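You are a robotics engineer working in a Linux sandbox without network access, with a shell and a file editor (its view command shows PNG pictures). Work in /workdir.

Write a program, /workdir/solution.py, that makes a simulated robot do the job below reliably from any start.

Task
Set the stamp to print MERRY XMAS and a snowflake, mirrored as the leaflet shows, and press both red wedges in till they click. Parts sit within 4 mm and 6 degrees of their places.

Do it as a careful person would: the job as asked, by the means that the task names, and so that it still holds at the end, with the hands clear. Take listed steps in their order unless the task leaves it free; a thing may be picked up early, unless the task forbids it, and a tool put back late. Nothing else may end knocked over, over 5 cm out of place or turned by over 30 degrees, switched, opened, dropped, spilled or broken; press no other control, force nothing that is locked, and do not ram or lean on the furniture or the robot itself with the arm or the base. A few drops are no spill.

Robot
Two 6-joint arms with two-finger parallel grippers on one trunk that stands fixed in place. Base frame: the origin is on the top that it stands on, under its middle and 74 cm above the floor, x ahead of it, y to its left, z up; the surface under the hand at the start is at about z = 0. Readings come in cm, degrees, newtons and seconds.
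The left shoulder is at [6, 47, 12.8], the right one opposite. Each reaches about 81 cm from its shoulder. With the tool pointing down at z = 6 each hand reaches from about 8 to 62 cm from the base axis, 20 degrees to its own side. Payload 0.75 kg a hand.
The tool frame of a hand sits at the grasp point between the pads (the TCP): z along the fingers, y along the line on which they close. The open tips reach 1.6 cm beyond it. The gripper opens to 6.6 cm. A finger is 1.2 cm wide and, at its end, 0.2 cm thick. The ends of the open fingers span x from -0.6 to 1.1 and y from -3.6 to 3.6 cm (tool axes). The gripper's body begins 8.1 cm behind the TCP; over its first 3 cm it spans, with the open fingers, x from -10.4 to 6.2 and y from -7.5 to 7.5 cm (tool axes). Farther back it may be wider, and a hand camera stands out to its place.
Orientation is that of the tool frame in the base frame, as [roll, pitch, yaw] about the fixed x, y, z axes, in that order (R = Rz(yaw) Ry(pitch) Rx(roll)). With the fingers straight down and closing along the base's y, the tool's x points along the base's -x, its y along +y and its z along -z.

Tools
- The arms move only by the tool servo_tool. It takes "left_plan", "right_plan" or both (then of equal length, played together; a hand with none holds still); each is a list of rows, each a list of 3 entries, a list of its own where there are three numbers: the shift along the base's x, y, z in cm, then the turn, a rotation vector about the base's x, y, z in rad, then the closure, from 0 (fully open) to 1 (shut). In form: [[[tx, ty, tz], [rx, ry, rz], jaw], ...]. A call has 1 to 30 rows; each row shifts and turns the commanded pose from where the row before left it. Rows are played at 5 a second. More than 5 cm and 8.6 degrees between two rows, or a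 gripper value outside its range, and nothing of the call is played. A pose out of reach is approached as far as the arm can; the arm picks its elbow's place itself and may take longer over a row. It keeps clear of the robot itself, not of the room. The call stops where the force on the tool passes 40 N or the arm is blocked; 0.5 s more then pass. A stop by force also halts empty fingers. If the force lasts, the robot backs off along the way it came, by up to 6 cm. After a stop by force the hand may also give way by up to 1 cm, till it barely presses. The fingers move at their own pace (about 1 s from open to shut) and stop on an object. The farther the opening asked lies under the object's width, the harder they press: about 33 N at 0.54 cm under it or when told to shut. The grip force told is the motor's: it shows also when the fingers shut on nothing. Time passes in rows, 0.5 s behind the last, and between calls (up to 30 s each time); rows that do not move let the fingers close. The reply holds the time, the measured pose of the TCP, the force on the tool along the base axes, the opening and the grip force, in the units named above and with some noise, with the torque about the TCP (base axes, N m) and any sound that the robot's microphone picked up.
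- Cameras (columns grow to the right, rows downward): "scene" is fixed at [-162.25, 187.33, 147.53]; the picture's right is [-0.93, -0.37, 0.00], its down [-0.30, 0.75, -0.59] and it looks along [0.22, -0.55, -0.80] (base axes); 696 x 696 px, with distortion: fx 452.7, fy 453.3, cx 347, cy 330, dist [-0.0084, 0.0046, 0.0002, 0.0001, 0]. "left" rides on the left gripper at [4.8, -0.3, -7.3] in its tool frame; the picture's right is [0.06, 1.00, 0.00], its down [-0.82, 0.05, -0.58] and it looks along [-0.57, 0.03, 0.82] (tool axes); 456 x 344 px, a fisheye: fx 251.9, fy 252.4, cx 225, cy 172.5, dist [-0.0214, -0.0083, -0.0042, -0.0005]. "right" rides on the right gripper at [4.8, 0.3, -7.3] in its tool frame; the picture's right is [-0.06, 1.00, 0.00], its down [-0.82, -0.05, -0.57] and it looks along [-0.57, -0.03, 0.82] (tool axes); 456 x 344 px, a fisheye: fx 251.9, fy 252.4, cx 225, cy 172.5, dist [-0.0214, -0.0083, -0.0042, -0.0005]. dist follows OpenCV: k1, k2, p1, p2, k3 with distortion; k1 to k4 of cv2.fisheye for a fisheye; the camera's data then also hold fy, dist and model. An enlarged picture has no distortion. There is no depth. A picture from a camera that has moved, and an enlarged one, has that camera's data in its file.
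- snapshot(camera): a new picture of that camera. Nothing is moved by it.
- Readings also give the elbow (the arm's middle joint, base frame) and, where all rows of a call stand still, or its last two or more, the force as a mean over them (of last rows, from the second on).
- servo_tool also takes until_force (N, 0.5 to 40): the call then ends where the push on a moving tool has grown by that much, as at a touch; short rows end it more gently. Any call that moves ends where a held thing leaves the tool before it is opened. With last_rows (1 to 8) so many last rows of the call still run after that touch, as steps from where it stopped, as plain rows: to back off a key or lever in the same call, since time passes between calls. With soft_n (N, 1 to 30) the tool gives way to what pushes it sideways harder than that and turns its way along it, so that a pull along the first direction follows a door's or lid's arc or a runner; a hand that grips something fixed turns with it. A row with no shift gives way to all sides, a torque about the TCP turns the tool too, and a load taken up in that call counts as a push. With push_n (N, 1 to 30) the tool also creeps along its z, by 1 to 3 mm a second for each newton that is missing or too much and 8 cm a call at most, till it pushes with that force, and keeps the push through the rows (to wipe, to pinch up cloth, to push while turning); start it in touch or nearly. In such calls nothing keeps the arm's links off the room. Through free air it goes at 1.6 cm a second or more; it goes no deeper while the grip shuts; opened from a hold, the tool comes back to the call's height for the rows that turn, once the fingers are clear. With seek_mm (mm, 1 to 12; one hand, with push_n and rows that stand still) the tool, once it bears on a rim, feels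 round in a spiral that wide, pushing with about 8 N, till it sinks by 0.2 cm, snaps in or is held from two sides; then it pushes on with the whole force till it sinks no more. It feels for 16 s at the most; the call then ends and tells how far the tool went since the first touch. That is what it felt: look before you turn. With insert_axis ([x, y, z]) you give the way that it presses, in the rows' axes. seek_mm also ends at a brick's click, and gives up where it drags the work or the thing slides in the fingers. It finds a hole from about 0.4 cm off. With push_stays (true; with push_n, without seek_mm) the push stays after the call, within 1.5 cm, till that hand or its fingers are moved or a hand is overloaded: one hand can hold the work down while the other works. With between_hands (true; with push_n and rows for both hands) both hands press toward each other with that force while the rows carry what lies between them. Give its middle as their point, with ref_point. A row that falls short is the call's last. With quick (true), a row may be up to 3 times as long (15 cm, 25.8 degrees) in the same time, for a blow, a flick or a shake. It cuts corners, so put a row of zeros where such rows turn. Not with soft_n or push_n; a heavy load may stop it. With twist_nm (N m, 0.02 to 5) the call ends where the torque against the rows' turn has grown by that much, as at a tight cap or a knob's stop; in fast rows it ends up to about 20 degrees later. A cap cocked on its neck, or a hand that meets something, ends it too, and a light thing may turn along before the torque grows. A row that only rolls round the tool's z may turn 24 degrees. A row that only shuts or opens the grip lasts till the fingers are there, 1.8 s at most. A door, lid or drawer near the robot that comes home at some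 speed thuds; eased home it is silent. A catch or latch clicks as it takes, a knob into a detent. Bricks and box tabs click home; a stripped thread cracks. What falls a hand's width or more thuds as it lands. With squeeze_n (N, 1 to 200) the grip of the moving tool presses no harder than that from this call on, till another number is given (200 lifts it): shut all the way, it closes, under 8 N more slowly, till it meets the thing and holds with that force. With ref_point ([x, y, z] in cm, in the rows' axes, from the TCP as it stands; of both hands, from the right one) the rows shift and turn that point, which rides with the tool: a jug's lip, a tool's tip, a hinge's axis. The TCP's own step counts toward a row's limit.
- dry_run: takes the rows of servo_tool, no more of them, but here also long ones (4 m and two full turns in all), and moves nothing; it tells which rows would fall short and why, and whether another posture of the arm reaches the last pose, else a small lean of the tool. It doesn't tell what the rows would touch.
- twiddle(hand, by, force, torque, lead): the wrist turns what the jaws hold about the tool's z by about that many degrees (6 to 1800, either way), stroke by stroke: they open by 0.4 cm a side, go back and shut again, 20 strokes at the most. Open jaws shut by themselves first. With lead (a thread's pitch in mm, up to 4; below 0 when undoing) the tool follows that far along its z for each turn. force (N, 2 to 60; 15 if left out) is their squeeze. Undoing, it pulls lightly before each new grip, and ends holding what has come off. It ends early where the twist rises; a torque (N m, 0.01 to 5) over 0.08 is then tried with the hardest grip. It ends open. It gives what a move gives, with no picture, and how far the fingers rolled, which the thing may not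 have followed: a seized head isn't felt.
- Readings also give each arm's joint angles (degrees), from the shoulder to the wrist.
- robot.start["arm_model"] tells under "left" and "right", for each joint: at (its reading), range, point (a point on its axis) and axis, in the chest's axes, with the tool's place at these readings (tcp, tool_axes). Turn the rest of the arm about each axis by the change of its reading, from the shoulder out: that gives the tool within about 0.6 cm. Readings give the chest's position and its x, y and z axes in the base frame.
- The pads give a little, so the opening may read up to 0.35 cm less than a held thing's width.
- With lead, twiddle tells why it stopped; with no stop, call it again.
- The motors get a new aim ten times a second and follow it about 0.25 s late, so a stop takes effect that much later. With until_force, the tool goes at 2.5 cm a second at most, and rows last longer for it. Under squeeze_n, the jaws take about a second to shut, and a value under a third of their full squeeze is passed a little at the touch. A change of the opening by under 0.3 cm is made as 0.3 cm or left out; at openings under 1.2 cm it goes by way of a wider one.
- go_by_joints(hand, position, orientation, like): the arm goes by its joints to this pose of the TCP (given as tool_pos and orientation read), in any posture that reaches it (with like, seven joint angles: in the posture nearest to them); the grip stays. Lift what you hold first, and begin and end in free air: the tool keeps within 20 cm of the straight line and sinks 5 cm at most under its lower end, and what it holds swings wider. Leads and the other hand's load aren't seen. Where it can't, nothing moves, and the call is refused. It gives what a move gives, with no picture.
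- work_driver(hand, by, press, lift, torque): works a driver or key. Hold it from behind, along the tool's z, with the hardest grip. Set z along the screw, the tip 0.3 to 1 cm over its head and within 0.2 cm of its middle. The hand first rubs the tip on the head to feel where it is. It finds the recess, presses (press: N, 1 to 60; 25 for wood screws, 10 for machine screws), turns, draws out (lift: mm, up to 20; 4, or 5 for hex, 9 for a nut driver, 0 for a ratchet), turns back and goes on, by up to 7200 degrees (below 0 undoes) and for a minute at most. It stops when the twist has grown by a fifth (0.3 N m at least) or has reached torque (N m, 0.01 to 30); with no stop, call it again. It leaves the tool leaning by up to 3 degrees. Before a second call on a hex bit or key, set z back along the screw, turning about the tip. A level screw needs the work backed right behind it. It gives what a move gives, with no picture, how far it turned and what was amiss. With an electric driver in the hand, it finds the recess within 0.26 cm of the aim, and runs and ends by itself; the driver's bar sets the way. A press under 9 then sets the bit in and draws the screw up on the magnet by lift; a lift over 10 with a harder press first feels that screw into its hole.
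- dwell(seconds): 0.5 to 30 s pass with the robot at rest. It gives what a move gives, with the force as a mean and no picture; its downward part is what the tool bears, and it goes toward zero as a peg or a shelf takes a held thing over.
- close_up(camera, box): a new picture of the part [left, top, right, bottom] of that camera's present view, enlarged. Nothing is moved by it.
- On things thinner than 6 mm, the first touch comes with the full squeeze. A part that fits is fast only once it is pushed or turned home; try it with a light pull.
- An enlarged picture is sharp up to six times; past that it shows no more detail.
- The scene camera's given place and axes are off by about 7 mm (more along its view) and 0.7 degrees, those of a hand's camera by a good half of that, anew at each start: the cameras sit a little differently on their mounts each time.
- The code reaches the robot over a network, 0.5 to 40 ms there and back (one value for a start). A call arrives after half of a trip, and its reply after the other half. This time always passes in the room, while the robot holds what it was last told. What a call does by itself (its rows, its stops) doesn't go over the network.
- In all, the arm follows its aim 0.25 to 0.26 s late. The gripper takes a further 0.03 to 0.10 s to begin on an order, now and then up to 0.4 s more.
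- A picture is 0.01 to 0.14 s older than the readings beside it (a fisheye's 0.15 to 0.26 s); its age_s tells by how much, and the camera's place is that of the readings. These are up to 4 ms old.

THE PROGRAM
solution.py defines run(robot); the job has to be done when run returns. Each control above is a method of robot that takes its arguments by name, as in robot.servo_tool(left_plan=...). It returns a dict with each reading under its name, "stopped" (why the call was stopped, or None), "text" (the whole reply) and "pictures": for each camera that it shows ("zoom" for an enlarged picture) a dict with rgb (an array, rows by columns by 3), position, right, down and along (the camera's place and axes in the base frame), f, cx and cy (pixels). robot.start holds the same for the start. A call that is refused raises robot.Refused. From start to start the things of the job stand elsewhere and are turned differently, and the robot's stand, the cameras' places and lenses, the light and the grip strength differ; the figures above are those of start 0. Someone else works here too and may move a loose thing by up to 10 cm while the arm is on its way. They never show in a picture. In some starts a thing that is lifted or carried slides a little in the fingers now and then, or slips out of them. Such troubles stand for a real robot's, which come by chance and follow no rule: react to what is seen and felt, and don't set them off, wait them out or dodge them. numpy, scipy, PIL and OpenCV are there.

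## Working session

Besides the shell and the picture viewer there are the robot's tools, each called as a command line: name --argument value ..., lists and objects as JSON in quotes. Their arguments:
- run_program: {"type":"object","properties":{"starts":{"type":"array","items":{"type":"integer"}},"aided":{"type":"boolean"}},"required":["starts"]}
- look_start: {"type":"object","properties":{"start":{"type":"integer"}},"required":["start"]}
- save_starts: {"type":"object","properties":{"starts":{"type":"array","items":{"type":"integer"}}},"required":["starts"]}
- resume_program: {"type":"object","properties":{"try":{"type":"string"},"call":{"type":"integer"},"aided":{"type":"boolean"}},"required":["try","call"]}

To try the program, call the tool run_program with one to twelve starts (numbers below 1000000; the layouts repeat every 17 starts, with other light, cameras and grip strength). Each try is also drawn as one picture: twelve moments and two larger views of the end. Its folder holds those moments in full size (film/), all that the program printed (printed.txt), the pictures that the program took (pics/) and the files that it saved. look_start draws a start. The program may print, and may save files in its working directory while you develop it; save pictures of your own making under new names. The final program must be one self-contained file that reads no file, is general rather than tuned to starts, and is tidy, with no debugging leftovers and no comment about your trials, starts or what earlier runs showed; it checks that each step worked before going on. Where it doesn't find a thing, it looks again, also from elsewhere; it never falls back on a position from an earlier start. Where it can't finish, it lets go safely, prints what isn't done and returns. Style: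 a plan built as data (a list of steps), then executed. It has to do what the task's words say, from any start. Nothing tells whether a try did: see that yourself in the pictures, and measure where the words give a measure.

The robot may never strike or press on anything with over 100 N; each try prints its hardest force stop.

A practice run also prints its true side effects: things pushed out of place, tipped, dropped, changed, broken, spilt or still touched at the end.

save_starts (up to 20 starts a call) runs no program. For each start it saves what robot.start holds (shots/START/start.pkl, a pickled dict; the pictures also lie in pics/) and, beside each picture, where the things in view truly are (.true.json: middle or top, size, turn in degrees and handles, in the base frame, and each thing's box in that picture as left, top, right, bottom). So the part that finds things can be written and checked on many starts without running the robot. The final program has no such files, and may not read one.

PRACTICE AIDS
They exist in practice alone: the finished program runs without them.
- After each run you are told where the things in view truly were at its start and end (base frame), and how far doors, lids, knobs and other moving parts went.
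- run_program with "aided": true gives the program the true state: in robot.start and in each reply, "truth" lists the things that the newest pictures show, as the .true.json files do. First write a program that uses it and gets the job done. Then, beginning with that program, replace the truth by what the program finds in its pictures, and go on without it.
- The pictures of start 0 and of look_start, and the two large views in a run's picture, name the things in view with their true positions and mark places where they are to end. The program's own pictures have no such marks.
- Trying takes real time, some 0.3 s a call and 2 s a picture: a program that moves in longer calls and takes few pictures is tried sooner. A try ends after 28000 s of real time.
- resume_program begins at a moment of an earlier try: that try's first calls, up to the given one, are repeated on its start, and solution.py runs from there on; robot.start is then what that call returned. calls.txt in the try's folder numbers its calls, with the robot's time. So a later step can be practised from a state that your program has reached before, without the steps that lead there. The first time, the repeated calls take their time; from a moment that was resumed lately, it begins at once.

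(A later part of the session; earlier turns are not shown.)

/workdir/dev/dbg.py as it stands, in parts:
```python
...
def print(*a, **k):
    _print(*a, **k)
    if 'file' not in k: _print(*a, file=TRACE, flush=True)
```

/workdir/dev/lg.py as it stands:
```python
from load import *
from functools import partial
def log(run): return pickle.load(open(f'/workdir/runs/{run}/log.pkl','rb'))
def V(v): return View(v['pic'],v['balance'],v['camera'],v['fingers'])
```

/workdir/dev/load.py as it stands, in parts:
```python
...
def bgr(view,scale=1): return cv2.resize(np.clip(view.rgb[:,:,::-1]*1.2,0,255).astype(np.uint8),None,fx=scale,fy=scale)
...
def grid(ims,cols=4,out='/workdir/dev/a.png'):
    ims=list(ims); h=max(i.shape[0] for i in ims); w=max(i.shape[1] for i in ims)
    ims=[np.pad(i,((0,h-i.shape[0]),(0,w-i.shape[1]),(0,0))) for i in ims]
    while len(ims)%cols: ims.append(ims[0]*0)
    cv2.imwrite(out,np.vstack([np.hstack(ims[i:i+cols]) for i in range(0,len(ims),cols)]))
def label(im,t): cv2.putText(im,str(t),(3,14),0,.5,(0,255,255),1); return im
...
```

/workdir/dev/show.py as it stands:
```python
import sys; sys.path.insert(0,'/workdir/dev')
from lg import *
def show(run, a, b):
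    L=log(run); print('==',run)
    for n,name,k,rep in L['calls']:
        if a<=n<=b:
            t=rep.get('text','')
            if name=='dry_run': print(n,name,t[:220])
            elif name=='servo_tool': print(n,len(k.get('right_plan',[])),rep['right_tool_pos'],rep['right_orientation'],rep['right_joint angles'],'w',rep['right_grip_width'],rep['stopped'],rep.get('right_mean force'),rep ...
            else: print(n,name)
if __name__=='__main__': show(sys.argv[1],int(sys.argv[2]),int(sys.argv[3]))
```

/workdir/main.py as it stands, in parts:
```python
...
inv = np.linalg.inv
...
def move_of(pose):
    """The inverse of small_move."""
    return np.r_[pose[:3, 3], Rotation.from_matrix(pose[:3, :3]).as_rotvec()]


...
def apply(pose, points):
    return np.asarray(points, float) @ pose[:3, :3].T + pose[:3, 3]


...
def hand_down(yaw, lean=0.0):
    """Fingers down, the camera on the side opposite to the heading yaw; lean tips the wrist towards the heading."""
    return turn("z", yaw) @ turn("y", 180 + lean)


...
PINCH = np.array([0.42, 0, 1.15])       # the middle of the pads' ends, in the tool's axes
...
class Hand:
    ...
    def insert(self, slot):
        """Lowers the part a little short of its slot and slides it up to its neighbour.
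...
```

```bash
cd /workdir; python3 - <<'EOF'
import sys; sys.path.insert(0,'/workdir/dev')
from lg import *
L=log('023_start19'); ims=[]
for v in L['views']:
    if v['n'] in (569,580,589,622,663,703,745) or 756<=v['n']<=762:
        H=v['state']['holder']; t=[t for t in v['truth'] if 'wedge' in t['name'] and t['centre'][2]>1]
        print(v['n'],'pinch in holder',apply(inv(H)@v['pose'],PINCH),np.degrees(move_of(inv(H)@v['pose']@inv(hand_down(0)))[3:]).round(),[(x['centre'],x.get('yaw'),x.get('size')) for x in t])
        ims.append(cv2.resize(label(bgr(V(v)),v['n']),(460,460)))
grid(ims[:8],4)
EOF
python3 dev/show.py 023_start19 589 607 | cut -c1-170;  python3 dev/show.py 023_start19 745 757 | cut -c1-190
```

```text
569 pinch in holder [-4.18  2.12  3.14] [-0. -1.  0.] [([37.1, -20.0, 2.4], -16.0, [1.4, 2.0, 2.0])]
580 pinch in holder [-3.97  2.27  6.84] [ 0. -1.  0.] [([36.9, -20.0, 1.8], -16.0, [1.4, 2.0, 2.0])]
589 pinch in holder [-4.09  2.12  4.55] [-1. -0. -0.] [([36.9, -20.0, 1.8], -16.0, [1.4, 2.0, 2.0])]
622 pinch in holder [-4.19  2.26  4.59] [-0. -0.  0.] [([37.1, -20.0, 1.8], -16.0, [1.4, 2.0, 2.0])]
663 pinch in holder [-4.17  2.05  4.54] [-0.  0. -0.] [([37.1, -20.1, 1.8], -18.0, [1.4, 2.0, 2.0])]
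703 pinch in holder [-4.13  2.11  4.4 ] [-0.  0.  0.] [([37.2, -20.0, 1.8], -15.0, [1.4, 2.0, 2.0])]
745 pinch in holder [-4.13  2.31  4.34] [ 0. -0.  0.] [([37.2, -20.0, 1.8], -17.0, [1.4, 2.0, 2.0])]
761 pinch in holder [ 5.99  4.48 24.64] [  9.  18. -53.] [([37.2, -20.0, 1.7], -17.0, [1.4, 2.0, 2.0])]
== 023_start19
589 close_up
590 5 [36.81, -20.43, 5.08] [-178.7, 3.2, -17.8] [39.1, 17.5, 0.0, 101.7, 3.9, 61.6, -124.9] w 0.0 None [0.99, -0.04, 1.79] 
591 5 [36.78, -20.22, 4.86] [-178.6, 3.4, -17.2] [39.3, 17.9, 0.0, 101.5, 4.1, 61.3, -125.5] w 0.0 None [-2.68, -2.82, 0.19] 
592 4 [36.8, -20.14, 4.79] [-178.5, 3.4, -17.2] [39.3, 18.0, 0.0, 101.5, 4.1, 61.2, -125.5] w 0.0 None [-2.11, -1.83, 0.8] 
593 4 [36.86, -20.11, 4.64] [-178.5, 3.4, -17.2] [39.3, 18.2, 0.0, 101.5, 4.1, 60.9, -125.5] w 0.0 None [-1.47, -1.46, 0.53] 
594 4 [36.88, -20.08, 4.56] [-178.4, 3.3, -17.2] [39.3, 18.3, 0.0, 101.4, 4.1, 60.8, -125.6] w 0.0 None [-1.39, -1.27, 0.94] 
595 4 [36.95, -19.99, 4.53] [-178.2, 3.2, -17.2] [39.3, 18.4, 0.0, 101.4, 4.2, 60.5, -125.6] w 0.0 None [-1.52, -1.8, 4.04] 
596 4 [36.99, -19.95, 4.53] [-178.0, 3.1, -17.2] [39.3, 18.4, 0.0, 101.4, 4.2, 60.3, -125.6] w 0.0 None [-1.63, -1.59, 4.28] 
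597 4 [37.01, -19.93, 4.52] [-178.0, 3.1, -17.2] [39.3, 18.4, 0.0, 101.4, 4.2, 60.2, -125.6] w 0.0 None [-0.79, -1.2, 6.8] 
598 4 [37.06, -19.87, 4.51] [-177.8, 3.0, -17.1] [39.4, 18.4, 0.0, 101.5, 4.2, 60.0, -125.6] w 0.0 None [-1.44, -1.04, 9.03] 
599 4 [37.07, -19.87, 4.5] [-177.8, 3.0, -17.1] [39.4, 18.4, 0.0, 101.5, 4.2, 60.0, -125.6] w 0.0 None [-1.13, -1.37, 13.34] 
600 4 [37.07, -19.87, 4.49] [-177.8, 3.0, -17.1] [39.4, 18.4, 0.0, 101.5, 4.2, 60.0, -125.6] w 0.0 None [-1.98, -2.8, 16.5] 
601 4 [37.08, -19.86, 4.48] [-177.8, 3.0, -17.1] [39.4, 18.5, 0.0, 101.4, 4.2, 60.0, -125.7] w 0.0 None [-0.98, -0.96, 18.14] 
602 4 [37.09, -19.85, 4.46] [-177.7, 2.9, -17.1] [39.4, 18.5, 0.0, 101.5, 4.2, 59.8, -125.7] w 0.0 None [-0.61, -1.23, 23.0] 
603 4 [37.07, -19.84, 4.45] [-177.7, 2.9, -17.1] [39.4, 18.5, 0.0, 101.5, 4.2, 59.8, -125.7] w 0.0 None [-1.44, -1.75, 24.14] 
604 4 [37.08, -19.84, 4.44] [-177.7, 2.9, -17.1] [39.4, 18.5, 0.0, 101.5, 4.2, 59.8, -125.7] w 0.0 None [-1.23, -1.88, 25.71] 
605 4 [37.08, -19.84, 4.43] [-177.7, 2.9, -17.0] [39.4, 18.5, 0.0, 101.5, 4.2, 59.8, -125.7] w 0.0 None [-1.32, -1.48, 29.3] 
606 4 [37.08, -19.84, 4.43] [-177.8, 2.9, -17.0] [39.4, 18.5, 0.0, 101.5, 4.2, 59.8, -125.8] w 0.0 None [-2.12, -2.6, 33.63] 
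607 12 [37.08, -19.79, 4.48] [-177.8, 3.0, -17.1] [39.4, 18.6, 0.0, 101.3, 4.2, 60.0, -125.6] w 0.0 None [-0.76, -1.19, 7.9] 
== 023_start19
745 close_up
746 5 [36.7, -20.27, 4.81] [-178.8, 3.4, -17.1] [39.4, 17.9, 0.0, 101.7, 3.9, 61.4, -125.5] w 0.0 None [0.66, -0.01, 1.43] 
747 4 [36.71, -20.25, 4.68] [-178.8, 3.4, -17.1] [39.4, 18.0, 0.0, 101.7, 3.9, 61.2, -125.5] w 0.0 None [0.45, 0.08, 1.77] 
748 4 [36.66, -20.28, 4.54] [-178.8, 3.4, -17.1] [39.4, 18.1, 0.0, 101.9, 3.9, 60.9, -125.5] w 0.0 None [0.18, -0.38, 2.89] 
749 4 [36.67, -20.26, 4.53] [-178.7, 3.3, -17.1] [39.4, 18.1, 0.0, 101.9, 3.9, 60.8, -125.5] w 0.0 None [-0.07, -0.52, 5.8] 
750 4 [36.67, -20.26, 4.52] [-178.5, 3.2, -17.1] [39.4, 17.9, 0.0, 102.2, 3.9, 60.4, -125.5] w 0.0 None [1.31, -0.25, 11.59] 
751 4 [36.67, -20.26, 4.51] [-178.5, 3.1, -17.1] [39.4, 17.9, 0.0, 102.2, 3.9, 60.4, -125.5] w 0.0 None [0.38, -0.95, 12.86] 
752 4 [36.67, -20.27, 4.51] [-178.5, 3.1, -17.1] [39.4, 17.9, 0.0, 102.2, 3.9, 60.4, -125.5] w 0.0 None [-0.15, -1.58, 15.42] 
753 4 [36.65, -20.28, 4.5] [-178.6, 3.2, -17.1] [39.4, 18.0, 0.0, 102.2, 3.9, 60.5, -125.5] w 0.0 None [-0.93, -2.07, 18.08] 
754 4 [36.66, -20.26, 4.49] [-178.5, 3.2, -17.1] [39.4, 18.0, 0.0, 102.2, 3.9, 60.4, -125.5] w 0.0 None [0.13, -1.51, 22.63] 
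755 4 [36.67, -20.29, 4.41] [-178.6, 3.2, -17.1] [39.4, 18.1, 0.0, 102.2, 3.9, 60.4, -125.4] w 0.0 None [0.27, -0.8, 23.93] snap
756 9 [36.66, -20.28, 4.43] [-178.6, 3.2, -17.1] [39.4, 18.1, 0.0, 102.2, 3.9, 60.4, -125.5] w 0.0 None [-0.44, -1.77, 5.02] 
757 6 [36.55, -20.25, 8.46] [-179.0, 3.8, -16.7] [39.4, 14.9, 0.0, 98.5, 4.0, 68.0, -125.5] w 0.0 None [0.46, -0.21, -2.17] 
```

View /workdir/dev/a.png

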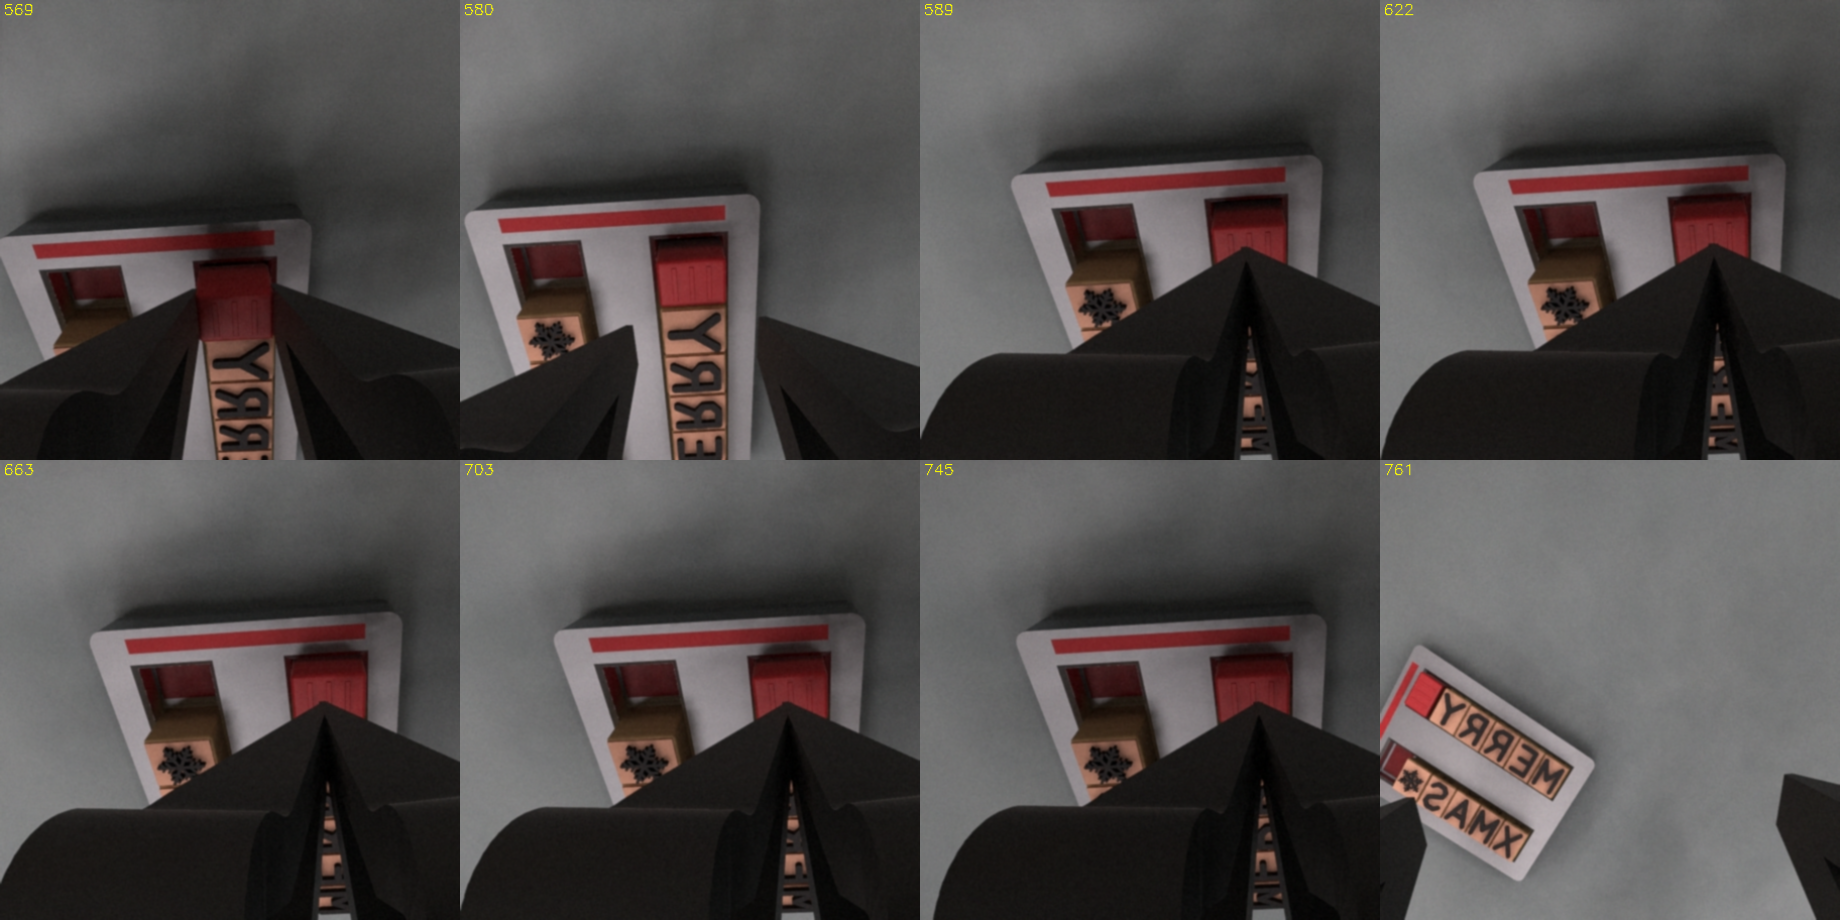

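```bash
cd /workdir; python3 - <<'EOF'
import sys; sys.path.insert(0,'/workdir/dev')
from lg import *
L=log('023_start27')
for n,name,k,rep in L['calls']:
    if 412<=n<=420 or 466<=n<=480:
        if name=='dry_run':
            r=k['right_plan']; print(n,len(r),'jaw',round(r[-1][2],2),np.sum([x[0] for x in r],0),r[-1][0],rep['text'][:200])
        elif name=='servo_tool': print(n,rep['right_tool_pos'],rep['right_orientation'],rep['right_joint angles'],rep['right_grip_width'])
    if n in (423,424): print(rep['text'][-500:])
EOF
awk '$1>=412 && $1<=490' runs/023_start27/trace.txt | cut -c1-120 | head -20
```

```text
413 4 jaw 0.58 [-12.01 -11.55  -5.23] [-0.012450049293271093, -0.02158578254864807, -4.57399293033674] right hand would fall short: row 4 (row 4: the arm would meet the robot's body; short by 0.6 cm and 0.0 degrees; no clear posture reaches the last pose from here; it does with the tool turned by [-15.
414 6 jaw 0.58 [-12.01 -11.55  -5.23] [-0.012450049293271093, -0.02158578254864807, -4.57399293033674] right hand would fall short: row 6 (row 6: the arm would meet the robot's body; short by 0.6 cm and 0.0 degrees; no clear posture reaches the last pose from here; it does with the tool turned by [-15.
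415 6 jaw 0.58 [-12.01 -11.55  -5.23] [-0.012450049293271093, -0.02158578254864807, -4.57399293033674] right hand would fall short: row 6 (row 6: the arm would meet the robot's body; short by 0.4 cm and 0.0 degrees; no clear posture reaches the last pose from here; it does with the tool turned by [-15.
416 8 jaw 0.58 [-12.01 -11.55  -5.23] [-0.012450049293271093, -0.02158578254864807, -4.57399293033674] right hand would fall short: row 8 (row 8: the arm would meet the robot's body; short by 0.4 cm and 0.0 degrees; no clear posture reaches the last pose from here; it does with the tool turned by [-15.
417 8 jaw 0.58 [-12.01 -11.55  -5.23] [-0.012450049293271093, -0.02158578254864807, -4.57399293033674] right hand would fall short: row 8 (row 8: the arm would meet the robot's body; short by 0.6 cm and 0.0 degrees; no clear posture reaches the last pose from here; it does with the tool turned by [-15.
418 4 jaw 0.58 [-11.62 -11.5   -5.23] [-0.01254020938346656, -0.021113211912997087, -4.574010496054104] every row is in reach
419 3 jaw 0.58 [-11.61 -11.48  -0.65] [-3.8687229126755938, -3.827449242820528, -0.21702757806416084] every row is in reach
420 [17.08, -35.63, 7.39] [179.5, -1.4, -174.4] [44.1, -30.8, 0.0, 149.2, 1.5, 62.4, 37.7] 2.77
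: [0.4, -0.1, 1.5]
right_moment: [0.02, 0.05, 0.04]
right_grip_width: 3.08
right_grasp_force: 0.0
right_joint angles: [44.7, -27.9, 0.0, 152.8, 0.5, 56.2, 39.7]
right_elbow: [-0.19, -53.21, 42.1]
right hand out of reach, approached as far as the arm can: row 3 (row 3: the arm would meet the robot's body; short by 0.4 cm and 0.0 degrees)
right joints allow a turn about the tool's z of: [0.0, -90.0]
chest position: [0.01, -0.01, 12.8]
chest axes: [[1.0, 0.0, 0.0], [0.0, 1.0, 0.0], [0.0, 0.0, 1.0]]
e: [1.5, -0.3, 2.1]
right_moment: [-0.02, 0.03, 0.0]
right_grip_width: 3.08
right_grasp_force: 0.0
right_joint angles: [44.8, -27.7, 0.0, 152.9, 0.4, 56.0, 39.7]
right_elbow: [-0.2, -53.11, 42.1]
right hand out of reach, approached as far as the arm can: row 2 (row 2: the arm would meet the robot's body; short by 0.4 cm and 1.0 degrees)
right joints allow a turn about the tool's z of: [0.0, -90.0]
chest position: [0.01, -0.01, 12.8]
chest axes: [[1.0, 0.0, 0.0], [0.0, 1.0, 0.0], [0.0, 0.0, 1.0]]
467 3 jaw 0.0 [  0.45 -10.68  -0.19] [0.2039168640340563, -4.852402054259743, -0.08510535425341459] every row is in reach
468 [12.32, -20.35, 26.24] [-179.7, -19.4, -47.4] [86.8, -8.3, 0.0, 95.0, -14.6, 106.4, -48.4] 6.57
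470 1 jaw 0.0 [  0.82 -14.55  -0.32] [0.8191067920261563, -14.55424434573019, -0.3225897898254324] every row is in reach
471 [13.01, -34.94, 26.21] [180.0, -17.9, -68.8] [74.9, -33.0, 0.0, 115.3, -11.3, 111.9, -39.3] 6.57
473 5 jaw 0.0 [  3.53  -1.06 -23.79] [-0.01246714487093925, -0.021601238447630067, -4.5739923313737805] right hand would fall short: row 4, 5 (row 4: the arm would meet the robot's body; short by 0.7 cm and 4.0 degrees; no clear posture reaches the last pose from here; it does with the tool turned by [-
474 7 jaw 0.0 [  3.53  -1.06 -23.79] [-0.01246714487093925, -0.021601238447630067, -4.5739923313737805] right hand would fall short: row 6, 7 (row 6: the arm would meet the robot's body; short by 0.4 cm and 0.0 degrees; no clear posture reaches the last pose from here; it does with the tool turned by [-
475 9 jaw 0.0 [  3.53  -1.06 -23.79] [-0.01246714487093925, -0.021601238447630067, -4.5739923313737805] right hand would fall short: row 8, 9 (row 8: the arm would meet the robot's body; short by 0.5 cm and 1.0 degrees; no clear posture reaches the last pose from here; it does with the tool turned by [-
476 6 jaw 0.0 [  3.53  -1.06 -23.79] [-0.01246714487093925, -0.021601238447630067, -4.5739923313737805] right hand would fall short: row 5, 6 (row 5: the arm would meet the robot's body; short by 0.6 cm and 0.0 degrees; no clear posture reaches the last pose from here; it does with the tool turned by [-
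477 8 jaw 0.0 [  3.53  -1.06 -23.79] [-0.01246714487093925, -0.021601238447630067, -4.5739923313737805] right hand would fall short: row 7, 8 (row 7: the arm would meet the robot's body; short by 0.6 cm and 2.0 degrees; no clear posture reaches the last pose from here; it does with the tool turned by [-
478 5 jaw 0.0 [  3.92  -1.02 -23.79] [-0.012556709494838003, -0.02112816193992728, -4.574009053709823] right hand would fall short: row 5 (row 5: the arm would meet the robot's body; short by 4.6 cm and 0.0 degrees; no clear posture reaches the last pose from here; it does with the tool turned by [-30.
479 7 jaw 0.0 [  3.92  -1.02 -23.79] [-0.012556709494838003, -0.02112816193992728, -4.574009053709823] right hand would fall short: row 7 (row 7: the arm would meet the robot's body; short by 4.3 cm and 0.0 degrees; no clear posture reaches the last pose from here; it does with the tool turned by [-30.
480 9 jaw 0.0 [  3.92  -1.02 -23.79] [-0.012556709494838003, -0.02112816193992728, -4.574009053709823] right hand would fall short: row 9 (row 9: the arm would meet the robot's body; short by 4.5 cm and 0.0 degrees; no clear posture reaches the last pose from here; it does with the tool turned by [-30.
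412      h 0.86 225 [0.01 0.01 0.02] [ 0.01  0.05 -0.01]
412   seated S 0.92 98 [ 0.01 -0.02  0.02] [-0.5 -0.1  0.1]
412 * * [ 16.58 -35.79   1.25] 0
422   loc 1.0 89 [-0.06 -0.04  0.05]
428   loc 0.99 91 [ 0.04 -0.01 -0.  ]
472 survey *ww
472 * * [ 16.57 -35.81   1.25] 0
```

```bash
cd /workdir; ls; wc -l src/*.py; cat src/00_head.py src/10_math.py
```

```text
__pycache__
dev
main.py
pics
runs
shots
solution.py
src
start0
   26 src/00_head.py
   73 src/10_math.py
  183 src/20_view.py
  138 src/30_models.py
  147 src/35_find.py
  264 src/40_arm.py
  100 src/50_room.py
  209 src/60_scout.py
  140 src/65_grips.py
  198 src/70_hand.py
  172 src/80_job.py
 1650 total
"""Sets a stamp to print MERRY XMAS and a snowflake, and locks both rows with the red wedges."""
import itertools
from collections import Counter, namedtuple
from copy import copy
from functools import partial

import cv2
import numpy as np
from numpy.lib.stride_tricks import sliding_window_view
from scipy.ndimage import gaussian_filter1d
from scipy.optimize import least_squares
from scipy.signal import detrend
from scipy.spatial import ConvexHull
from scipy.spatial.transform import Rotation

BLOCK_SIZE, BODY_SIZE = (1.58, 1.98, 2.5), (1.58, 1.98, 2.25)
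BODY_TOP, PAD_TOP, FACE_HEIGHT, PAD_HALF = 2.2, 2.28, 2.4, (0.74, 0.945)
WEDGE_SIZE = (1.4, 2.0, 2.0)
HOLDER_SIZE, HOLDER_TOP, FLOOR = (11.8, 8.6, 1.6), 1.6, 0.6
ROW_Y = (2.2, -2.2)
WEDGE = "wedge"
LINES = ("MERRY", "XMAS*")          # as the holder's rows print them; * is the snowflake
SIGNS = [sign for line in LINES for sign in (*line, WEDGE)]
FIRST_X, WEDGE_X = 3.95, -3.99      # where along a row its first block and its wedge sit


# ---------------------------------------------------------------- poses

inv = np.linalg.inv
norm = np.linalg.norm


def pose_of(rotation=np.eye(3), position=(0, 0, 0)):
    pose = np.eye(4)
    pose[:3, :3], pose[:3, 3] = rotation, position
    return pose


def shift(x, y, z):
    return pose_of(position=(x, y, z))


def raised(pose, by):
    return shift(0, 0, by) @ pose


def turn(axis, degrees):
    return pose_of(Rotation.from_euler(axis, degrees, degrees=True).as_matrix())


def small_move(step):
    """The pose given by a shift and a rotation vector."""
    return pose_of(Rotation.from_rotvec(step[3:]).as_matrix(), step[:3])


def move_of(pose):
    """The inverse of small_move."""
    return np.r_[pose[:3, 3], Rotation.from_matrix(pose[:3, :3]).as_rotvec()]


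def gap_between(pose, goal):
    """Shift and rotation vector, in the outer frame's axes, from pose to goal."""
    return np.r_[goal[:3, 3] - pose[:3, 3], Rotation.from_matrix(goal[:3, :3] @ pose[:3, :3].T).as_rotvec()]


def apply(pose, points):
    return np.asarray(points, float) @ pose[:3, :3].T + pose[:3, 3]


def from_axes(axes, position):
    """A pose from three roughly orthonormal axes."""
    left, _, right = np.linalg.svd(np.array(axes, float).T)
    return pose_of(left @ right, position)


def unit(vectors):
    return vectors / (norm(vectors, axis=-1, keepdims=True) + 1e-12)


def yaw_of(pose):
    return np.degrees(np.arctan2(pose[1, 0], pose[0, 0]))


def tilt_of(pose):
    return np.degrees(np.arccos(np.clip(pose[2, 2], -1, 1)))


def on_table(x, y, yaw):
    return shift(x, y, 0) @ turn("z", yaw)


def levelled(pose):
    return on_table(pose[0, 3], pose[1, 3], yaw_of(pose))


def wrapped(degrees, period=360):
    return (degrees + period / 2) % period - period / 2
```

```bash
cd /workdir; cat src/40_arm.py src/50_room.py
```

```text
# ---------------------------------------------------------------- the arm

# The corners of a finger, with a little to spare, in the tool's axes and from the face of its pad.
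FINGER = np.array([(x, y, z) for z, xs, ys in ((1.7, (-0.25, 1.05), (0, 0.35)), (-4, (-1.15, 2.5), (0, 2.8)))
                   for x in xs for y in ys])


class Trouble(Exception):
    """Something did not work; the step that met it looks again and retries."""


def hand_down(yaw, lean=0.0):
    """Fingers down, the camera on the side opposite to the heading yaw; lean tips the wrist towards the heading."""
    return turn("z", yaw) @ turn("y", 180 + lean)


class Arm:
    """The right arm. Poses given and told are true poses: the readings corrected by the calibration."""

    JOINTS = [0, 1, 3, 4, 5, 6]
    PLAY = np.radians([0.24, 0.38, 0.4, 0, 0.07, 0.28])     # how far, at least, friction keeps each joint behind its aim
    STIFFNESS = np.degrees([310, 310, 380, 200, 200, 100])  # N cm per rad
    TOUCH, BEARING, HARDEST = 5, 12, 33                     # N
    OPEN = 6.6
    REST = 3        # still rows after a move, so that the next picture shows the arm at rest

    def __init__(self, robot):
        self.robot = robot
        model, chest = robot.start["arm_model"]["right"], np.array(robot.start["chest position"])
        self.zero = np.radians(model["at"])[self.JOINTS]
        self.limits = np.radians(model["range"])[self.JOINTS]
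        self.axes = unit(np.array(model["axis"])[self.JOINTS])
        self.points = np.array(model["point"])[self.JOINTS] + chest
        self.home = from_axes(model["tool_axes"], np.array(model["tcp"]) + chest)
        self.offsets, self.play, self.closure, self.clicks = np.zeros(6), np.zeros(6), 0.0, 0
        self.note(robot.start)
        picture = robot.start["pictures"]["right"]
        self.lens, self.balance = Lens(picture), table_balance(picture)
        camera = from_axes([picture[axis] for axis in ("right", "down", "along")], picture["position"])
        self.given_mount = self.mount = inv(self.forward(self.joints)) @ camera

    def note(self, reply):
        self.reply = reply
        read = pose_of(Rotation.from_euler("xyz", reply["right_orientation"], degrees=True).as_matrix(),
                       reply["right_tool_pos"])
        self.joints = self.refine(read, np.radians(reply["right_joint angles"])[self.JOINTS])[0]
        self.width = reply["right_grip_width"]
        self.push = reply.get("right_mean force", reply["right_ft_force"])[2]
        self.clicks += any(sound in str(reply.get("heard")) for sound in ("snap", "click"))

    @property
    def pose(self):
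        return self.forward(self.joints + self.offsets)

    @property
    def camera(self):
        return self.pose @ self.mount

    @property
    def holds(self):
        return bool(self.closure == 1 and self.width > 1)

    def bearing(self, point):
        """The direction (degrees) from the shoulder to a point."""
        return np.degrees(np.arctan2(point[1] - self.points[1, 1], point[0] - self.points[1, 0]))

    def chain(self, joints):
        """The tool's pose and its Jacobian."""
        pose, axes, points = np.eye(4), [], []
        turns = Rotation.from_rotvec(self.axes * (joints - self.zero)[:, None]).as_matrix()
        for axis, point, rotation in zip(self.axes, self.points, turns):
            axes.append(pose[:3, :3] @ axis)
            points.append(apply(pose, point))
            pose = pose @ pose_of(rotation, point - rotation @ point)
        pose = pose @ self.home
        return pose, np.vstack([np.cross(axes, pose[:3, 3] - np.array(points)).T, np.transpose(axes)])

    def forward(self, joints):
        return self.chain(joints)[0]

    def refine(self, goal, joints):
        for _ in range(25):
            pose, jacobian = self.chain(joints)
            step = np.linalg.lstsq(jacobian, gap_between(pose, goal), rcond=None)[0]
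            joints = joints + step / max(1, abs(step).max() / 0.5)
            if abs(step).max() < 1e-5:
                return joints, True
        return joints, False

    def solve(self, goal, margin=6):
        """The joint readings at which the tool is truly at goal, or None where that is not well within reach."""
        wrist = apply(goal, (0, 0, -20)) - self.points[1]
        if norm(wrist) > 59.8 - 0.1 * margin:
            return None
        bearing = np.arctan2(wrist[1], wrist[0])
        roll = np.radians(wrapped(np.degrees(bearing - np.arctan2(goal[1, 1], goal[0, 1])) + 90))
        joints, solved = self.refine(goal, np.array([bearing, 0.3, 1.6, 0, 1.2, roll]))
        joints = np.radians(wrapped(np.degrees(joints - self.offsets)))
        room = np.minimum(joints - self.limits[:, 0], self.limits[:, 1] - joints)
        return joints if solved and room.min() > np.radians(margin) and joints[4] > 0.19 + 0.01 * margin else None

    def line(self, start, end, step=3.0):
        """Poses along a straight line between two postures, with the hand turning the way the joints allow."""
        first, last = self.forward(start), self.forward(end)
        count = int(max(norm(last[:3, 3] - first[:3, 3]) / step, abs(end - start).max() / 0.13,
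                        norm(gap_between(first, last)[3:]) / 0.11)) + 1
        while True:
            poses = [pose_of(self.forward(start + (end - start) * share)[:3, :3],
                             first[:3, 3] + (last[:3, 3] - first[:3, 3]) * share)
                     for share in np.linspace(0, 1, count + 1)]
            if all(norm(gap_between(a, b)[3:]) < 0.14 for a, b in zip(poses, poses[1:])):
                return poses
            count += 1 + count // 5

    def rows(self, poses):
        gaps = [gap_between(a, b) for a, b in zip(poses, poses[1:])]
        return [[gap[:3].tolist(), gap[3:].tolist(), self.closure] for gap in gaps]

    def play_rows(self, rows, **options):
        for first in range(0, len(rows), 30):
            self.note(self.robot.servo_tool(right_plan=rows[first:first + 30], **options))
            if self.reply["stopped"]:
                break
        return self.reply["stopped"]

    def drive(self, goal, step=3.0):
        """One straight move towards goal; the aim first crosses each joint's play, which in the shoulder grows with reach."""
        start, wanted = self.joints, self.aim_for(goal) - self.joints
        moving, way = abs(wanted) > np.radians(0.03), np.sign(wanted)
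        play = self.PLAY * [1, np.interp(start[2], (1.0, 2.4), (1.9, 1.0)), 1, 1, 1, 1]
        lead = np.where(moving, way * play, self.play)
        poses = [self.forward(start + self.play)] + self.line(start + lead, start + lead + wanted * moving, step)
        if self.play_rows(self.rows(poses + poses[-1:] * self.REST)):
            self.play = np.zeros(6)
            raise Trouble("the arm was stopped")
        went = way * (self.joints - start)
        stuck = moving & (went < np.minimum(0.3 * abs(wanted), np.radians(0.12)))
        overshoot = np.clip(went - abs(wanted), 0, 2 * play) * (moving & (abs(wanted) < np.radians(4)))
        self.play = np.where(stuck, 0.6 * lead, lead - 0.7 * way * overshoot)

    def aim_for(self, goal):
        """Joint readings for goal. A small sideways step is left to the wrist, whose joints do not stick."""
        target = self.solve(goal, margin=1)
        if target is None:
            raise Trouble("a pose is out of reach")
        pose, jacobian = self.chain(self.joints + self.offsets)
        gap, wanted = gap_between(pose, goal), target - self.joints
        for held in ([0, 1, 2], [0]):
            step = wanted.copy()
            step[held] = 0
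            step[3:5] += np.linalg.lstsq(jacobian[:3, 3:5], gap[:3] - jacobian[:3] @ step, rcond=None)[0]
            step[5] += jacobian[3:, 5] @ (gap[3:] - jacobian[3:] @ step)
            left = gap - jacobian @ step
            if norm(left[:3]) < 0.06 and norm(left[3:]) < 0.014 and abs(wanted[held]).max() < 0.012:
                step[5] *= abs(step[5]) > 0.008
                return self.joints + step
        return target

    def move(self, goal, within=0.3, step=3.0, rounds=4):
        """Goes straight to goal and trims until the tool is that close, as far as the rounds allow."""
        for _ in range(rounds):
            self.drive(goal, step)
            gap = gap_between(self.pose, goal)
            if self.push > self.BEARING:
                if norm(gap[:3]) > within + 0.3:
                    raise Trouble("the hand bears on something")
                self.ease()
                return
            if norm(gap[:3]) < within and norm(gap[3:]) < 0.02 + 0.05 * within:
                return
            if norm(gap[:3]) > 3:
                break
        if norm(gap[:3]) > within + 0.8:
            raise Trouble("the arm fell short")

    def nudge(self, height):
        self.play_rows(self.rows([np.eye(4)] + [shift(0, 0, height)] * (1 + self.REST)))

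    def touch(self, depth):
        """Goes straight down in small steps until the tool bears on something, which has to be within that depth."""
        lowest = self.pose[2, 3] - depth
        for _ in range(30):
            if self.push > self.TOUCH:
                return
            if self.pose[2, 3] < lowest:
                break
            self.nudge(-0.15)
            trace("   touch", self.reply["right_mean force"], round(self.pose[2, 3] - lowest - depth, 2))  # DEBUG
        raise Trouble("the hand meets nothing")

    def ease(self):
        """Raises the aim until the tool no longer bears on anything."""
        for _ in range(20):
            if self.push < self.TOUCH - 1:
                return
            self.nudge(0.2)

    def press(self):
        """Pushes straight down, ever harder, until something clicks or the push is at its limit; then lets up."""
        aim, clicks, start = self.joints + self.play, self.clicks, self.pose
        step = -2.5 * self.chain(self.joints)[1][2] / self.STIFFNESS
        aims = [self.forward(aim)]
        while (self.clicks == clicks and self.push < self.HARDEST and len(aims) < 20
               and norm(gap_between(start, self.pose)[:3]) < 0.5):
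            aims.append(self.forward(aim + len(aims) * step))
            if self.play_rows(self.rows(aims[-2:] + aims[-1:] * self.REST)):
                return
            trace("   press", self.reply["right_mean force"], gap_between(start, self.pose)[:3], self.clicks)  # DEBUG
        self.play_rows(self.rows(aims[::-1] + aims[:1] * self.REST))

    def allows(self, postures):
        """Whether the robot's own check lets the arm go through these postures in straight lines."""
        poses = [self.forward(self.joints)]
        for start, end in zip([self.joints] + postures[:-1], postures):
            line = self.line(start, end, 6.0)
            poses += line[:0:-5][::-1]
        return "every row is in reach" in self.robot.dry_run(right_plan=self.rows(poses)[:30])["text"]

    def grip(self, opening, squeeze=200):
        self.closure = float(np.clip(1 - opening / self.OPEN, 0, 1))
        self.play_rows(self.rows([np.eye(4)] * 4), squeeze_n=squeeze)

    def release(self, spare):
        """Lessens the squeeze before the fingers open; a sudden release can flick a light part over."""
        for squeeze in (8, 2) * self.holds:
            self.grip(0, squeeze)
        self.grip(self.width + spare, 2)

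    def view_of(self, picture):
        fingers = [apply(self.pose, (FINGER + [0, self.width / 2, 0]) * [1, side, 1]) for side in (1, -1)]
        return View(picture, self.balance, self.camera, fingers)

    def zoom(self, point, radius):
        """An enlarged picture of what lies within that radius of a point."""
        point = apply(inv(self.camera), point)
        half = np.clip(self.lens.f * np.arctan(radius / norm(point)), 36, 150)
        centre = np.clip(self.lens.project(point), half, self.lens.size - half)
        reply = self.robot.close_up(camera="right", box=np.r_[centre - half, centre + half].tolist())
        return self.view_of(reply["pictures"]["zoom"])

    def snapshot(self):
        return self.view_of(self.robot.snapshot(camera="right")["pictures"]["right"])

    def calibrate(self, sightings):
        """Fits joint offsets and the camera's mount to sightings of one thing that stands on the table.

        A sighting holds the joint readings and the thing's pose in the camera's frame. Returns how far off (cm) each is.
        """
        def gaps(values):
            mount, thing = self.given_mount @ small_move(values[6:12]), on_table(*values[12:])
            return np.array([gap_between(self.forward(joints + values[:6]) @ mount @ seen, thing)
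                             for joints, seen in sightings])

        def residuals(values):
            return np.r_[(gaps(values) / np.r_[[0.06] * 3, [0.003] * 3]).ravel(),
                         values[:6] / 0.04, values[6:9] / 0.4, values[9:12] / 0.008]

        first = self.forward(sightings[0][0] + self.offsets) @ self.mount @ sightings[0][1]
        guess = np.r_[self.offsets, move_of(inv(self.given_mount) @ self.mount), first[:2, 3], yaw_of(first)]
        values = least_squares(residuals, guess, loss="soft_l1", f_scale=2.5, x_scale="jac").x
        self.offsets, self.mount = values[:6], self.given_mount @ small_move(values[6:12])
        return norm(gaps(values)[:, :3], axis=1)


# ---------------------------------------------------------------- moving about

CARRY = 4.2         # how high a carried part's underside goes


def distance_to_box(points, pose, size):
    beyond = abs(apply(inv(pose), points) - [0, 0, size[2] / 2]) - np.array(size) / 2
    return norm(np.maximum(beyond, 0), axis=-1)


class Mover:
    """Chooses poses and routes that keep the hand's body off the table, the things on it and the robot."""

    BODY = np.array([(x, side * y, z) for side in (1, -1) for x, y, z in
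                     [(-10.4, 2.5, -9), (-10.4, 2.5, -16), (-7, 2.5, -8.1), (6.2, 2.2, -7.3), (6.2, 2.2, -11),
                      (2, 7.5, -8.1), (-2, 7.5, -8.1), (2, 7.5, -12), (-2, 7.5, -12), (3, 4, -20), (-3, 4, -20)]])
    POSTS = np.array([(0, 0, 6.0, 9), (0, 0, 3.5, 200), (6, -47, 8, 16)])     # the robot's own: x, y, radius, height
    LEAFLET_SLOPE = 0.5
    HUB = (27, -30, 14)

    def __init__(self, arm):
        self.arm, self.leaflet, self.margin = arm, None, 3.4
        self.boxes = list           # gives (pose, size) of the things on the table

    def room_at(self, pose):
        """How far the hand's body is from the robot's own posts."""
        body = apply(pose, self.BODY)[:, None]
        beside, above = norm(body[..., :2] - self.POSTS[:, :2], axis=2) - self.POSTS[:, 2], body[..., 2] - self.POSTS[:, 3]
        return np.hypot(np.maximum(beside, 0), np.maximum(above, 0)).min()

    def is_clear(self, pose, spare=0.0):
        body, margin = apply(pose, self.BODY), self.margin + spare
        if self.room_at(pose) < margin:
            return False
        low = body[body[:, 2] < 4.9 + spare]
        if len(low) and (low[:, 2].min() < 0.7 + spare or low[:, 1].max() > -7.4 - spare
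                         or any(distance_to_box(low, *box).min() < 2 + spare for box in self.boxes())):
            return False
        if self.leaflet is None:
            return True
        ahead, _, height = apply(inv(self.leaflet), body).T
        return bool(np.all(ahead < self.LEAFLET_SLOPE * height - margin))

    def admits(self, *poses, spare=0.6):
        """Whether the poses are clear and in reach, with some room to spare for what is only planned."""
        return (all(self.is_clear(pose, spare) for pose in poses)
                and all(self.arm.solve(pose, 1.5 + 7.5 * spare) is not None for pose in poses))

    def leg_is_clear(self, start, end):
        offsets = self.arm.offsets
        return all(self.is_clear(pose) and self.arm.solve(pose, margin=0) is not None
                   for pose in self.arm.line(start + offsets, end + offsets)[1:-1])

    def hubs_from(self, posture):
        hubs = [self.arm.solve(shift(*self.HUB) @ hand_down(heading)) for heading in range(0, 360, 30)]
        hubs = sorted((hub for hub in hubs if hub is not None), key=lambda hub: abs(hub[5] - posture[5]))
        return itertools.islice((hub for hub in hubs if self.leg_is_clear(posture, hub)), 2)

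    def routes(self, goal):
        start, end = self.arm.joints, self.arm.solve(goal, margin=1)
        if end is None:
            return
        if self.leg_is_clear(start, end):
            yield [end]
        for first, last in itertools.product(self.hubs_from(start), self.hubs_from(end)):
            yield [first, last, end]

    def reaches(self, pose):
        """Whether the hand can come down to an admitted pose. Close to the robot, its own check has the last word."""
        lowest = self.arm.solve(raised(pose, -0.4), margin=1)
        return self.room_at(pose) > 6 or lowest is not None and any(
            self.arm.allows(route + [lowest]) for route in self.routes(raised(pose, CARRY)))

    def go(self, goal, within=0.6):
        """Takes the hand through free air to goal. Tells whether there was a way."""
        for route in self.routes(goal):
            if self.arm.allows(route):
                for posture in route[:-1]:
                    self.arm.move(self.arm.forward(posture + self.arm.offsets), within=3)
                self.arm.move(goal, within)
                return True
        return False

    def viewpoint(self, point, distance, heading, lean):
        """The pose from which the camera sees a point past the fingers."""
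        sight = np.radians(9 if self.arm.holds else 18)
        seen_at = self.arm.mount[:3, 3] + distance * np.array([-np.sin(sight), 0, np.cos(sight)])
        return shift(*point) @ hand_down(heading, lean) @ shift(*-seen_at)

    def look_at(self, point, distance, heading=None, lean=18):
        """Goes to the admitted viewpoint that is nearest to this heading and lean. Tells whether there was one."""
        if self.arm.closure and not self.arm.holds:
            self.arm.grip(Arm.OPEN)
        bearing = self.arm.bearing(point) if heading is None else heading
        choices = sorted(itertools.product(range(-180, 180, 30), range(-30, 43, 6)),
                         key=lambda choice: abs(choice[0]) / 6 + abs(choice[1] - lean))
        poses = (self.viewpoint(point, distance, bearing + by, tip) for by, tip in choices)
        return any(self.go(pose, within=2) for pose in itertools.islice(filter(self.admits, poses), 12))
```

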